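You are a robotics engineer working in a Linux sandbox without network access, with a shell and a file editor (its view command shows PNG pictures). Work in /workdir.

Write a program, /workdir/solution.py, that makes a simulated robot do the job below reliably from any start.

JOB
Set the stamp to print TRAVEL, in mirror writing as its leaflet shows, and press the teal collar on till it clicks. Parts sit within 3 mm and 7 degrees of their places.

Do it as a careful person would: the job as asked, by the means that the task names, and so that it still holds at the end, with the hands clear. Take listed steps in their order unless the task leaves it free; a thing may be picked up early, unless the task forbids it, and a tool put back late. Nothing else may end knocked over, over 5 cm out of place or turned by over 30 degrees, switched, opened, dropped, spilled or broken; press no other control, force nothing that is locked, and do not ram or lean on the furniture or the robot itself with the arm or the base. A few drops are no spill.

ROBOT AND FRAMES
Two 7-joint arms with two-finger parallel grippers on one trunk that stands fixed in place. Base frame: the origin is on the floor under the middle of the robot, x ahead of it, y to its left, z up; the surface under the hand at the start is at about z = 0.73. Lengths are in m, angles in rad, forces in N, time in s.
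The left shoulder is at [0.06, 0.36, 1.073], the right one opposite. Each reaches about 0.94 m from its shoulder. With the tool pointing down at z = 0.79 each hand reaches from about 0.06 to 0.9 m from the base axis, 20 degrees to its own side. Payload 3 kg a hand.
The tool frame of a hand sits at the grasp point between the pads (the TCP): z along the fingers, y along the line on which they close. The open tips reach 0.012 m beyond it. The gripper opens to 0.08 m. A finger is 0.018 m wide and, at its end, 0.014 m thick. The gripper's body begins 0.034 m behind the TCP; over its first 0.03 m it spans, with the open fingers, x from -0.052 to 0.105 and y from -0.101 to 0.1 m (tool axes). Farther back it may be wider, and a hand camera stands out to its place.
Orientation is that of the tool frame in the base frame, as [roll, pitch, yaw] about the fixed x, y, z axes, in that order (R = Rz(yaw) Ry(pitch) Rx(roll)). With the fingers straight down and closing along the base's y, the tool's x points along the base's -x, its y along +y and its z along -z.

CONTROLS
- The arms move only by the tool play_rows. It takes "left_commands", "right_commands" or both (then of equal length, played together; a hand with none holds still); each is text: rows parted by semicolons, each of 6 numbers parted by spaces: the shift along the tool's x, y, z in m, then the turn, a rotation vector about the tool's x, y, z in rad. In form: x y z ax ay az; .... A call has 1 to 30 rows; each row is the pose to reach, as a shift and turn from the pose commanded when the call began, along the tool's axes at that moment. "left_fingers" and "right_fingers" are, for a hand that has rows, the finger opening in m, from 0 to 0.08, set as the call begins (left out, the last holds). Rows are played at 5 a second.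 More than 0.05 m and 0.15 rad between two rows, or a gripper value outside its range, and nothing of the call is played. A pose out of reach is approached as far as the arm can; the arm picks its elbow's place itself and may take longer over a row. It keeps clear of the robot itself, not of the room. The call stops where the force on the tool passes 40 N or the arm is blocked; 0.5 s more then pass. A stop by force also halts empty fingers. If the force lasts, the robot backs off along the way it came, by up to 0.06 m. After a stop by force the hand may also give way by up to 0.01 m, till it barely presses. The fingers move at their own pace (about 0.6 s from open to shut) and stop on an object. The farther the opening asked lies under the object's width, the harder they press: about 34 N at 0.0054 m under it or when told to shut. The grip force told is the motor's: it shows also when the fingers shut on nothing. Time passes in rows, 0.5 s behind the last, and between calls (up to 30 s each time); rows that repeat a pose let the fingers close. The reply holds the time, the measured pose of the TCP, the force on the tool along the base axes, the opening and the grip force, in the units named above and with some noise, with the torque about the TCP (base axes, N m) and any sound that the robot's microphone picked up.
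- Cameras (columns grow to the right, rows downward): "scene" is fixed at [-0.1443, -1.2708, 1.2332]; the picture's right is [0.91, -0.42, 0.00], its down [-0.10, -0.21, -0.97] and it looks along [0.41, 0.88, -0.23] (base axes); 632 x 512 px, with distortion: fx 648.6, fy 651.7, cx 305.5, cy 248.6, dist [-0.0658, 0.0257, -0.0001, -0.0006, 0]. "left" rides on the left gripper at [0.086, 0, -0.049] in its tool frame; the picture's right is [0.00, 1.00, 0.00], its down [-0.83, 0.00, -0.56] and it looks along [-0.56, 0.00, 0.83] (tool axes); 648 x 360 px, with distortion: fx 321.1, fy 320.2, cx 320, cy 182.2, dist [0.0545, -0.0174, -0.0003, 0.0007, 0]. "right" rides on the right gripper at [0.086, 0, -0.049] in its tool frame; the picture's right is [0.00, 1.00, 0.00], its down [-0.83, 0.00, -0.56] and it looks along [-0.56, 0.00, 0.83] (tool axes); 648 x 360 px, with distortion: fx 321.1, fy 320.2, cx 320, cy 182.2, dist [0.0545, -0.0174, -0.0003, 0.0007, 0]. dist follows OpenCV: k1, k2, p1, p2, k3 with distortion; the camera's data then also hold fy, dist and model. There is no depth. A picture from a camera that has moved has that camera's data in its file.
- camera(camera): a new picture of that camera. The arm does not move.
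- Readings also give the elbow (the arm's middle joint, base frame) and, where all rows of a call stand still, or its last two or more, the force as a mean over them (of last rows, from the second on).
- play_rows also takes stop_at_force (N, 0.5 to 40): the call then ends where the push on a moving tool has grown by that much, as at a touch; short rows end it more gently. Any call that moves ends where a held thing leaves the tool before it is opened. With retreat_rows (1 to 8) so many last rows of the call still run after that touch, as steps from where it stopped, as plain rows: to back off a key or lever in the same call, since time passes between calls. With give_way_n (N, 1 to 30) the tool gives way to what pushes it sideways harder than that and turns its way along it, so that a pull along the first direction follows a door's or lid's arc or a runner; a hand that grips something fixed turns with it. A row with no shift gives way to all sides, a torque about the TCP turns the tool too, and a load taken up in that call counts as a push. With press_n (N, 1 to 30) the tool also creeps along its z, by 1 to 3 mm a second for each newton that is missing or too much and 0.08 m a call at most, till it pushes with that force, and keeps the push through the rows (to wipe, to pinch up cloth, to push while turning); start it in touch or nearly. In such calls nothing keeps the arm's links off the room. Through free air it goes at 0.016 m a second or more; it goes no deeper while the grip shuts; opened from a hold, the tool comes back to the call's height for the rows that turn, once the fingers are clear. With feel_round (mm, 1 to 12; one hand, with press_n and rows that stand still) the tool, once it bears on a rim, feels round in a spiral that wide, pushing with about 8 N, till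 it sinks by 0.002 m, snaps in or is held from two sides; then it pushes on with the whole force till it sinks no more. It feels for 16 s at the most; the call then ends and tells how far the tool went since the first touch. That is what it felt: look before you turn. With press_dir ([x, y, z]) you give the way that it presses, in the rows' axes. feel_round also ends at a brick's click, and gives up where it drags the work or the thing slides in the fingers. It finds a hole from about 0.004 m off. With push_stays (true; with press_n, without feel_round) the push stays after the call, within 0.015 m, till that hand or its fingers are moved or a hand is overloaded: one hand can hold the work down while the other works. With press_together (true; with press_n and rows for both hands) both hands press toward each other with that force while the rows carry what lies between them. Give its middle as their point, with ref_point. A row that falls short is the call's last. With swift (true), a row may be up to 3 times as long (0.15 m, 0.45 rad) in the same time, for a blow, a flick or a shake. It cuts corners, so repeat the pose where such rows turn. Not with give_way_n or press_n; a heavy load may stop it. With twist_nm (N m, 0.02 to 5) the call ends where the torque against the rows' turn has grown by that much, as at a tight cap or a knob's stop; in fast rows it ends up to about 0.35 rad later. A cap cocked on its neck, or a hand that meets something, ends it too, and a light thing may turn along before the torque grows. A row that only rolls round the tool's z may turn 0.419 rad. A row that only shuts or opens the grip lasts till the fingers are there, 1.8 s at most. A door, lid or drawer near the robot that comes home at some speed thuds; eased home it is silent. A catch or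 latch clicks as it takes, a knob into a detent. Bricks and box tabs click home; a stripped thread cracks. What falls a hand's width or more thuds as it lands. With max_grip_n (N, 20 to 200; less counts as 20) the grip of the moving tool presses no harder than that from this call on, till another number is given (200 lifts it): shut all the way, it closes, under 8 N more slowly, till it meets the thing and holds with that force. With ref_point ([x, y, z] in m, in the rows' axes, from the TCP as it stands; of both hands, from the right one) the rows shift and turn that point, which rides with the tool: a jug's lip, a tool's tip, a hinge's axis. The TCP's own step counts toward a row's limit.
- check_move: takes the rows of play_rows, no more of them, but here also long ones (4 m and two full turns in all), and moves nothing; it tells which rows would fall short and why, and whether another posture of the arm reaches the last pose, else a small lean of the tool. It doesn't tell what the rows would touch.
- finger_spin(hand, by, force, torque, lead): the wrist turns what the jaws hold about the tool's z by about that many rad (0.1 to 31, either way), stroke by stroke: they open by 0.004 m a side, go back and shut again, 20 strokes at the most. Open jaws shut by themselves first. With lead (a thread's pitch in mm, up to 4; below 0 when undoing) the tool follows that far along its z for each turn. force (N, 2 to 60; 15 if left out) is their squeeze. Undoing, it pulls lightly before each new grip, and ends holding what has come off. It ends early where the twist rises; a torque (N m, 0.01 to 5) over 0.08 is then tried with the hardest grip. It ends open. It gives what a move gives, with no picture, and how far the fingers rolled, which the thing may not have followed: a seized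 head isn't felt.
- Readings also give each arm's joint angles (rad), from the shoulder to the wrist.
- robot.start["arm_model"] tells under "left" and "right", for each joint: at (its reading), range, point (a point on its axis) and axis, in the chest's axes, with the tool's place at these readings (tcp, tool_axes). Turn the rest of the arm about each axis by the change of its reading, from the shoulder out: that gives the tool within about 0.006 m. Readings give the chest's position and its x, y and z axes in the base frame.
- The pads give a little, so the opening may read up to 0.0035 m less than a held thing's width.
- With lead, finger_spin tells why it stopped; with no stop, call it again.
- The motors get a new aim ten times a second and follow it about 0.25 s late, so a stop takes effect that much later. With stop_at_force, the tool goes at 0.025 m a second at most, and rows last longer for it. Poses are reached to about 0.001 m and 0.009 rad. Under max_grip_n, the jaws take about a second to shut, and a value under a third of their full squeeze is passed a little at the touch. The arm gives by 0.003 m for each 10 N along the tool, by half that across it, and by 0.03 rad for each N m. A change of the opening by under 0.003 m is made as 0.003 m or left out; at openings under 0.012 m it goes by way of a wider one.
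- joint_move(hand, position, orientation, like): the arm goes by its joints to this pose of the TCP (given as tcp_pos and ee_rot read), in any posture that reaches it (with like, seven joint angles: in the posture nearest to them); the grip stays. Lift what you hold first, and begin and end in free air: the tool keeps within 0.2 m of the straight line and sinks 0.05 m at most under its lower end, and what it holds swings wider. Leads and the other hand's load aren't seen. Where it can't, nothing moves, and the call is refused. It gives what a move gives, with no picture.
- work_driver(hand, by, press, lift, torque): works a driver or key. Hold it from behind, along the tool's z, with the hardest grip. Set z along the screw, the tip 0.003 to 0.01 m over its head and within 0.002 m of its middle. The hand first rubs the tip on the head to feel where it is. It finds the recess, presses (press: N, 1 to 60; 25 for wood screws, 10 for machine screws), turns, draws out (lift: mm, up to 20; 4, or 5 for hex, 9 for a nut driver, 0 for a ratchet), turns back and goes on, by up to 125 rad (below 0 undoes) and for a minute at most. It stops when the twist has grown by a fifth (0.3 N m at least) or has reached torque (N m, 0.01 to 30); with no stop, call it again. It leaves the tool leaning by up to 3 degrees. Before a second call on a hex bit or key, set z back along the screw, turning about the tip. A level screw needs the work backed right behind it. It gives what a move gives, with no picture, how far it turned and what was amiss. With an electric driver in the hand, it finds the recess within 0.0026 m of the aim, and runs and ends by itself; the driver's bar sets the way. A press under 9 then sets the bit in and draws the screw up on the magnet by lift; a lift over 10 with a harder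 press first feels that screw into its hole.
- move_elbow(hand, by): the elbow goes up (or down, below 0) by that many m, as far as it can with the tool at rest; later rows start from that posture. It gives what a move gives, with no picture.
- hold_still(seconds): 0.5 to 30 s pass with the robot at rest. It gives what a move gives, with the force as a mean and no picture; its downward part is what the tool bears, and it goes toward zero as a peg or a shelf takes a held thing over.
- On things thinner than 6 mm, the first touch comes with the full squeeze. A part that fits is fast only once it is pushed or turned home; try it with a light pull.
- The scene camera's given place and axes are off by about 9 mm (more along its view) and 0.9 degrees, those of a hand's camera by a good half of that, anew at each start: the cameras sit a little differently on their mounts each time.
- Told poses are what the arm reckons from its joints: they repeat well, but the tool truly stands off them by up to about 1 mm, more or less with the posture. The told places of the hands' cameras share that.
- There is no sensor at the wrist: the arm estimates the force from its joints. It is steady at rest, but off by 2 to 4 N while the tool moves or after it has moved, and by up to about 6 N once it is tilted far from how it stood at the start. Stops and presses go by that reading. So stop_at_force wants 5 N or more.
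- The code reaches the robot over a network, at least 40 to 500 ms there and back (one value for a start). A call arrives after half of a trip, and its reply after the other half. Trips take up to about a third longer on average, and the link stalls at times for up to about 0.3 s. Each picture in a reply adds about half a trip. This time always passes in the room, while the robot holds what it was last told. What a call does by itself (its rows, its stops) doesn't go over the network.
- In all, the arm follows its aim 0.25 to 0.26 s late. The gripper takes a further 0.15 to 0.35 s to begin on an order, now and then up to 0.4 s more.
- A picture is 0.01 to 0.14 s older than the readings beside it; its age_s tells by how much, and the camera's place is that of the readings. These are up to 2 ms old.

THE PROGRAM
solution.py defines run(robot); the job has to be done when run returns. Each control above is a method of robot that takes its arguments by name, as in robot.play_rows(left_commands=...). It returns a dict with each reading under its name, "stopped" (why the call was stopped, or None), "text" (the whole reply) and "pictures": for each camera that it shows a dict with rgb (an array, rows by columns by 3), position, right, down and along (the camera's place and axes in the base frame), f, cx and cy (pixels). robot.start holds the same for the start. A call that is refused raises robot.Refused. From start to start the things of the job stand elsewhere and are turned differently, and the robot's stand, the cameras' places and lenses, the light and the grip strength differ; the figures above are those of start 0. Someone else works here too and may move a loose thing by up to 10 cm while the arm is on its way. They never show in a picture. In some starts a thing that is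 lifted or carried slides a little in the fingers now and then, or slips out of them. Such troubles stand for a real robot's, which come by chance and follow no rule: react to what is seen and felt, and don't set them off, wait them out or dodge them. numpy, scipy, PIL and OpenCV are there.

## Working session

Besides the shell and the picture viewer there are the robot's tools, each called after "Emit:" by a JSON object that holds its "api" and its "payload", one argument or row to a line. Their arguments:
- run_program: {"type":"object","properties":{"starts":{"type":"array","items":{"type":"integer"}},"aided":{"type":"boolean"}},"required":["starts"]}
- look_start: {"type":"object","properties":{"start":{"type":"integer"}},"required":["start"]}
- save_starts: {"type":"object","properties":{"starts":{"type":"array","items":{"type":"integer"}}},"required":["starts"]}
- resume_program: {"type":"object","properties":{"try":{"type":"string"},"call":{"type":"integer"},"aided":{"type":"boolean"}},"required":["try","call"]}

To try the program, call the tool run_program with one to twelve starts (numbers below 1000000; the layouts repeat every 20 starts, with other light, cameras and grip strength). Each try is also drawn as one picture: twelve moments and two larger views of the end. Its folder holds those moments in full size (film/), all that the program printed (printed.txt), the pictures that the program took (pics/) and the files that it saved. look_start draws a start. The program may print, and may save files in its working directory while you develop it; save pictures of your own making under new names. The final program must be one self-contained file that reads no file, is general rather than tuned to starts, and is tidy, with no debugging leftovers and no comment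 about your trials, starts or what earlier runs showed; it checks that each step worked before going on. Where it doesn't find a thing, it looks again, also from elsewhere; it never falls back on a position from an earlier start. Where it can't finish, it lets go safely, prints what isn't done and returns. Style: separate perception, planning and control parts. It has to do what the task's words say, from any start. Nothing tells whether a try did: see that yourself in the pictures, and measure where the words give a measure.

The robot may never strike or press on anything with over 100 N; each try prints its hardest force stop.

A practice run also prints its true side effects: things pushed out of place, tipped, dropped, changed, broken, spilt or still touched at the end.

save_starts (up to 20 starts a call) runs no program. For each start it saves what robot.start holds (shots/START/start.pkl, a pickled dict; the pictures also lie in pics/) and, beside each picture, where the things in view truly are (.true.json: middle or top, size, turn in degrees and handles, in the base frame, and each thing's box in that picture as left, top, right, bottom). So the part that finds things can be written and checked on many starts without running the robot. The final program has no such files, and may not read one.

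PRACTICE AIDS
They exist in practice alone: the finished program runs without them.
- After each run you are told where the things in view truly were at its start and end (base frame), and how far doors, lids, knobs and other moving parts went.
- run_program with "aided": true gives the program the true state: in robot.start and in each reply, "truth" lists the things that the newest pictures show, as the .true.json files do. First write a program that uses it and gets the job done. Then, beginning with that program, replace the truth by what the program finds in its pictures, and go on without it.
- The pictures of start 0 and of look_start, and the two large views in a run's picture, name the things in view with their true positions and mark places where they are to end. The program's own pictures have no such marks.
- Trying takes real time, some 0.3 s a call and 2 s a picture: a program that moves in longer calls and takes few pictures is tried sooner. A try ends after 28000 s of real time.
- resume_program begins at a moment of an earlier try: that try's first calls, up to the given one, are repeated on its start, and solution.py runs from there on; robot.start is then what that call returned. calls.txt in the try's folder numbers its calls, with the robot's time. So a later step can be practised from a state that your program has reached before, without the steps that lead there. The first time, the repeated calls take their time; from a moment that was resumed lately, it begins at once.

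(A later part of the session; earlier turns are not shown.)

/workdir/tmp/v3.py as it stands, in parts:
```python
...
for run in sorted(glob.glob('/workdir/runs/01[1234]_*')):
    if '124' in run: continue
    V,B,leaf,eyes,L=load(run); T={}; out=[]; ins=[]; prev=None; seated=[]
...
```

```bash
cd /workdir && sed -i "s/if '124' in run: continue/if '124' in run or not os.path.exists(run+'\/log.pkl'): continue/" tmp/v3.py && python3 tmp/v3.py
```

```text
012_start120
  
  
012_start122
  
  
012_start134
  
  
012_start138
  
  
013_start120
  T 0.76 -0.0  0.2  30 / 0.70 -0.1  0.7   1  ||  R 0.75 -0.2  0.8  20 / 0.73  0.3  0.7   1  ||  A 0.96 -0.0 -0.3  -9 / 0.95 -0.0 -0.2  -1  ||  V 0.93 -0.1  0.0 -17 / 0.93 -0.1  0.2  -1  ||  E 0.88  0.3 -0.2  22 / 0.87  0.3 -0.0   1  ||  L 0.94  0.1  0.1 -26 / 0.93  0.0  0.3  -1
  ok T 0.98[-0.1 0.3 0.1|0.2] ; ok R 0.96[0.1 0.5 0.3|0.3] ; ok A 0.93[-0.8 -0.2 0.2|0.3] ; ok V 0.93[-1.1 -0.2 0.0|-0.2] ; ok E 1.00[-0.5 0.3 0.4|-0.2] ; ok L 0.98[-0.3 -0.3 0.2|1.1] ; ok c 0.95[-0.5 -0.2 0.7|0.0]
013_start134
  T 0.97 -0.2  0.4   0 / 0.96 -0.2  0.4   0  ||  R 0.92 -0.6  0.5   5 / 0.92 -0.7  0.6   0  ||  A 0.92 -0.3  0.2 -13 / 0.92 -0.2 -0.1  -0  ||  V 0.96 -0.1  0.8 -16 / 0.94  0.1  1.1  -0  ||  E 0.92 -0.0  0.2  -8 / 0.92  0.1  0.4  -0  ||  L 0.88 -0.1  0.3  23 / 0.88 -0.2  0.6   0
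  ok T 0.96[-0.0 0.1 0.1|-0.1] ; ok R 0.94[-0.0 -0.1 -0.1|0.2] ; ok A 0.98[0.2 0.0 -0.1|0.1] ; ok V 0.98[-1.2 -0.2 -0.0|-0.2] ; ok E 0.97[-0.9 -0.3 0.1|0.0] ; ok L 1.00[-0.1 -0.6 0.0|-0.5] ; ok c 0.99[0.8 -0.1 0.1|0.0]
014_start121
  T 1.00  0.5  0.2   2 / 1.00  0.5  0.2   0  ||  R 1.00  0.1  0.3   1 / 1.00  0.1  0.3   0  ||  A 0.91  0.3  0.5  12 / 0.91  0.3  0.6   0  ||  V 0.90 -0.3  0.4   4 / 0.90 -0.3  0.5   0  ||  E 0.94 -0.8  0.0  -7 / 0.94 -0.9 -0.0  -0  ||  L 0.96  0.4  0.3   6 / 0.96  0.5  0.3   0
  ok T 0.97[-0.4 -0.0 0.1|-0.9] ; ok R 0.97[-1.0 -0.2 0.1|-0.5] ; ok A 0.98[-0.2 0.1 0.1|-0.4] ; ok V 1.00[-0.3 -0.1 0.1|-0.5] ; ok E 1.00[-1.1 -0.1 0.6|-1.1] ; ok L 0.98[0.1 0.0 0.0|-1.0] ; ok c 0.99[0.4 0.0 0.3|0.0]
014_start122
  T 1.00 -0.3  0.5   3 / 1.00 -0.4  0.4   0  ||  R 1.00 -0.4  0.7  17 / 1.00 -0.7  0.2   1  ||  A 0.64 -1.3 -0.1  72 / 0.74  0.3  0.3   0  ||  A 0.99  0.2  0.4   5 / 0.99  0.1  0.3   0  ||  V 0.96 -0.2  0.6  -0 / 0.96 -0.2  0.6   0  ||  E 0.97  0.2  0.3  -4 / 0.98  0.2  0.3  -0  ||  L 0.94 -0.1 -0.0  -3 / 0.94 -0.1  0.0  -0
  ok T 0.98[-0.3 0.3 0.3|-0.3] ; ok R 0.95[-2.1 0.4 0.5|-2.8] ; ok A 0.95[-0.7 0.0 0.2|-1.1] ; ok V 0.91[-0.6 0.1 0.2|-0.9] ; ok E 0.99[-0.7 0.5 0.3|-0.7] ; ok L 0.97[-0.8 0.5 0.1|-0.3] ; ok c 0.96[-0.4 0.3 0.7|0.0]
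014_start123
  T 1.00 -0.2  0.1  -7 / 1.00 -0.2  0.3  -0  ||  R 0.84  0.3  0.2  10 / 0.84  0.1  0.4   0  ||  A 1.00 -0.5  0.3  -2 / 1.00 -0.5  0.3  -0  ||  V 0.94 -0.4 -0.5 -16 / 0.95 -0.4 -0.3  -1  ||  E 0.98 -0.5 -0.9 -18 / 0.98 -0.5 -0.7  -1  ||  L 0.97  0.2  0.1  16 / 0.97  0.1  0.4   1
  ok T 0.98[-0.0 0.4 0.3|-0.6] ; ok R 1.00[0.4 0.1 0.0|-0.1] ; ok A 1.00[-0.5 0.4 0.2|-1.3] ; ok V 0.96[-0.4 0.1 0.1|-0.9] ; ok E 0.99[-0.4 -0.3 0.1|-0.9] ; ok L 1.00[0.1 0.3 0.0|-0.8] ; ok c 0.98[0.3 -0.1 0.0|0.0]
014_start125
  T 0.97 -0.5 -0.5 -12 / 0.98 -0.6 -0.4  -1  ||  R 0.99 -0.9 -0.2   1 / 0.99 -1.0 -0.2   0  ||  A 0.94 -1.0 -0.6  -2 / 0.94 -1.0 -0.5  -0  ||  V 0.92 -0.8 -0.5  -5 / 0.93 -0.8 -0.4  -1  ||  E 0.92 -0.4 -0.2  -8 / 0.91 -0.4 -0.1  -1  ||  L 0.95 -0.7 -0.4 -21 / 0.94 -0.7 -0.2  -1
  ok T 0.96[-0.7 -0.1 0.3|-0.7] ; ok R 0.94[-0.7 0.2 0.2|-0.6] ; ok A 0.97[-0.6 0.0 0.2|-0.4] ; ok V 0.95[-1.1 0.2 0.3|-1.3] ; ok E 0.99[-0.6 0.4 0.3|-0.5] ; ok L 0.97[-0.4 -0.1 0.1|-0.8] ; ok c 1.00[-0.4 -0.0 0.3|0.0]
014_start126
  T 0.96 -0.8  0.5  10 / 0.96 -0.9  0.7   0  ||  R 0.68 -1.0  0.1  14 / 0.70 -1.1  0.4   0  ||  A 0.96 -0.2 -0.1   8 / 0.96 -0.3 -0.3   0  ||  V 0.94 -0.6 -0.0   4 / 0.94 -0.6 -0.1   0  ||  E 0.97  0.2  0.0  -7 / 0.95  0.3  0.2  -0  ||  L 0.94 -0.2  0.4  13 / 0.94 -0.4  0.7   0
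  ok T 0.95[-0.8 -0.1 -0.1|-0.5] ; ok R 1.00[-0.0 0.2 0.0|-0.5] ; ok A 0.96[-0.6 -0.1 0.2|-0.3] ; ok V 0.93[-0.5 0.1 0.2|-0.2] ; ok E 0.99[-0.6 0.1 0.1|-0.3] ; ok L 0.88[-0.2 0.3 -0.1|-0.1] ; ok c 0.98[0.4 -0.0 0.2|0.0]
014_start127
  T 1.00  0.2 -0.8  14 / 1.00  0.3 -0.8   0  ||  R 1.00 -0.1  0.5  -8 / 1.00 -0.1  0.5  -0  ||  A 1.00  0.3  0.6   3 / 1.00  0.3  0.6   0  ||  V 1.00  0.1 -0.1   2 / 1.00  0.1 -0.1   0  ||  E 0.93 -0.3  0.6   5 / 0.93 -0.3  0.6   0  ||  L 0.98  0.3  0.2   6 / 0.98  0.3  0.2   0
  ok T 0.98[-0.2 -0.2 0.4|-0.9] ; ok R 0.97[-0.3 -0.6 0.3|-0.6] ; ok A 1.00[-0.5 -0.0 0.2|-0.3] ; ok V 0.96[-0.3 -0.6 0.3|-1.0] ; ok E 1.00[-0.1 -0.5 0.4|-0.8] ; ok L 1.00[0.8 -0.3 0.1|0.3] ; ok c 0.99[-0.4 0.2 0.4|0.0]
014_start128
  T 0.97  0.3  0.1  -5 / 0.97  0.4  0.1  -0  ||  R 0.98 -0.5 -2.0  15 / 0.97 -0.6 -2.4   1  ||  A 0.95 -0.6 -1.8  18 / 0.95 -0.8 -2.2   1  ||  V 0.83 -0.2 -0.1  -6 / 0.83 -0.1  0.1  -0  ||  E 0.88 -0.2  0.3  -9 / 0.88 -0.0  0.6  -1  ||  L 0.90 -0.2  0.2  -8 / 0.90 -0.1  0.4  -1
  ok T 0.98[-0.7 -0.0 0.1|-0.2] ; ok R 0.93[-0.6 -0.2 0.1|0.3] ; ok A 0.95[-0.7 0.5 0.1|0.5] ; ok V 0.89[-0.8 -0.0 0.0|-0.5] ; ok E 0.95[-1.8 0.5 0.3|-0.9] ; ok L 0.93[-0.8 -0.1 0.1|0.4] ; ok c 0.97[-0.5 -0.0 0.3|0.0]
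```

```bash
cd /workdir && sed -n '/== R/,/== V/p' runs/014_start122/trace.txt | cut -c1-200; grep -h "stopped in row" runs/01[34]*/trace.txt | grep -E "z 3[2-9]\." | cut -c1-120 | head -30
```

```text
== R #78 t 217
 take left R (0.3959 0.1202 0.0 yaw 5.0) heading 180 cost 0.0
    fit #80 p21 m 0.88 R 0.94 0.94 n193 [ 0.   0.1 -0.  -0.6  0.2 36.7]
  width 0.0213
     #85 t 231 in hand R [ 2.5 -0.2 10. ] tilt 0
    fit #86 p22 m 0.85 holder 0.89 1.00 n252 [ 0.1  0.2 -0.2  0.2  0.7 -0.3] | T 0.97
    fit #86 p22 m 1.00 R 1.00 1.00 n79 [-0.4  0.3  0.7 -0.7 17.3  1.1]
  entered [23.77 -0.29 22.15 -2.59  2.   -2.05]
  entered [23.48 -0.3  12.35 -2.59  2.   -2.05]
   #91 t 244 z 35.7 F [0.5, -1.6, 1.4] w 0.0213 stopped in row 3 (left hand): the force on the tool changed by as much as w 
     #92 t 245 truth R ([0.526, 0.208, 0.756], 43.0, 0)
    fit #95 p23 m 0.81 holder 0.85 0.99 n381 [-0.  -0.3  0.1  0.4  1.7  0. ] | T 1.00 | R 0.97
    fit #95 p23 m 0.21 T 0.67 1.00 n87 [-0.5  0.4  0.1 -0.2 -0.2  2.3] | R 0.29
== A #95 t 248
 take left A (0.6174 0.1006 0.0 yaw -55.0) heading 75 cost 1.0
    fit #98 p24 m 0.85 A 0.92 0.92 n195 [ -0.1   0.3  -0.1   0.1   0.2 -39.8]
     #101 t 264 truth A ([0.621, 0.102, 0.744], -73.0, 0)
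  width 0.0173
 put down (0.5724 0.1006 0.0 yaw -10.0)
     #102 t 268 in hand A [-3.6  0.1  9.9] tilt 0
   #104 t 274 z 23.9 F [2.1, -0.8, -0.8] w 0.0173 stopped in row 9 (left hand): the force on the tool changed by as much as w 
     #105 t 275 truth A ([0.574, 0.104, 0.744], -25.0, 0)
== A #107 t 277
 take left A (0.5737 0.1028 0.0 yaw -25.0) heading -0 cost 0.0
    fit #109 p26 m 0.96 A 0.97 0.99 n185 [ 0.2  0.1 -0.1  0.1 -0.2 -2.1]
  width 0.0214
     #117 t 298 in hand A [-1.2  0.  10.5] tilt 0
    fit #118 p27 m 0.82 holder 0.88 0.93 n294 [ 0.5  0.3 -0.1  0.3  0.3  4.1] | T 0.00 | R 0.00
    fit #118 p27 m 0.38 A 0.64 0.60 n78 [-1.3  0.1 -0.1  1.6 71.6 -0.7]
>> Again, as the A has slid in the fingers.
 put down (0.5574 0.1214 0.0 yaw 43.5)
   #121 t 307 z 24.3 F [0.9, -0.3, 1.2] w 0.0214 stopped in row 11 (left hand): the force on the tool changed by as much as  
     #122 t 308 truth A ([0.558, 0.122, 0.744], 43.0, 0)
== A #124 t 310
 take left A (0.5573 0.1220 0.0 yaw 45.0) heading 180 cost 0.0
    fit #127 p29 m 0.91 A 0.96 0.95 n184 [ -0.    0.    0.    0.1   0.1 -26.9]
  width 0.0213
     #131 t 329 in hand A [ 1.9 -0.2  9.4] tilt 0
    fit #132 p30 m 0.84 holder 0.95 1.00 n218 [-0.2 -0.1 -0.2  0.2  1.  -3.5] | T 1.00 | R 0.90
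    fit #132 p30 m 0.96 A 0.99 0.98 n74 [0.2 0.1 0.4 0.7 5.3 0.2]
  entered [ 6.44  0.91 20.96 -1.59  2.    1.34]
  entered [ 5.98 -0.31 12.66 -1.59  2.    1.34]
     #141 t 346 truth R ([0.528, 0.209, 0.756], 43.0, 0)
     #142 t 348 truth A ([0.515, 0.197, 0.756], 43.0, 0)
    fit #145 p31 m 0.80 holder 0.84 1.00 n377 [ 0.  -0.3  0.   0.2  1.9 -0.6] | T 1.00 | R 0.95 | A 0.95
    fit #145 p31 m 0.76 T 0.71 1.00 n86 [-0.6  0.4  0.2 -0.1 -0.3  1.9] | R 0.95 | A 0.95
== V #145 t 351
   #103 t 275 z 35.7 F [-1.8, 0.3, 0.6] w 0.0215 stopped in row 9 (left hand): the force on the tool changed by as much 
   #175 t 405 z 35.8 F [-0.7, 0.8, 0.3] w 0.0215 stopped in row 9 (left hand): the force on the tool changed by as much 
   #135 t 280 z 36.2 F [-1.3, -1.1, 0.9] w 0.0214 stopped in row 8 (right hand): the force on the tool changed by as muc
   #91 t 244 z 35.7 F [0.5, -1.6, 1.4] w 0.0213 stopped in row 3 (left hand): the force on the tool changed by as much a
   #193 t 436 z 36.3 F [-0.3, -1.4, 0.3] w 0.0213 stopped in row 3 (left hand): the force on the tool changed by as much
   #86 t 228 z 37.8 F [0.1, 0.7, 0.1] w 0.0214 stopped in row 8 (left hand): the force on the tool changed by as much as
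   #123 t 281 z 38.0 F [-1.4, 0.2, 0.7] w 0.0214 stopped in row 8 (left hand): the force on the tool changed by as much 
```

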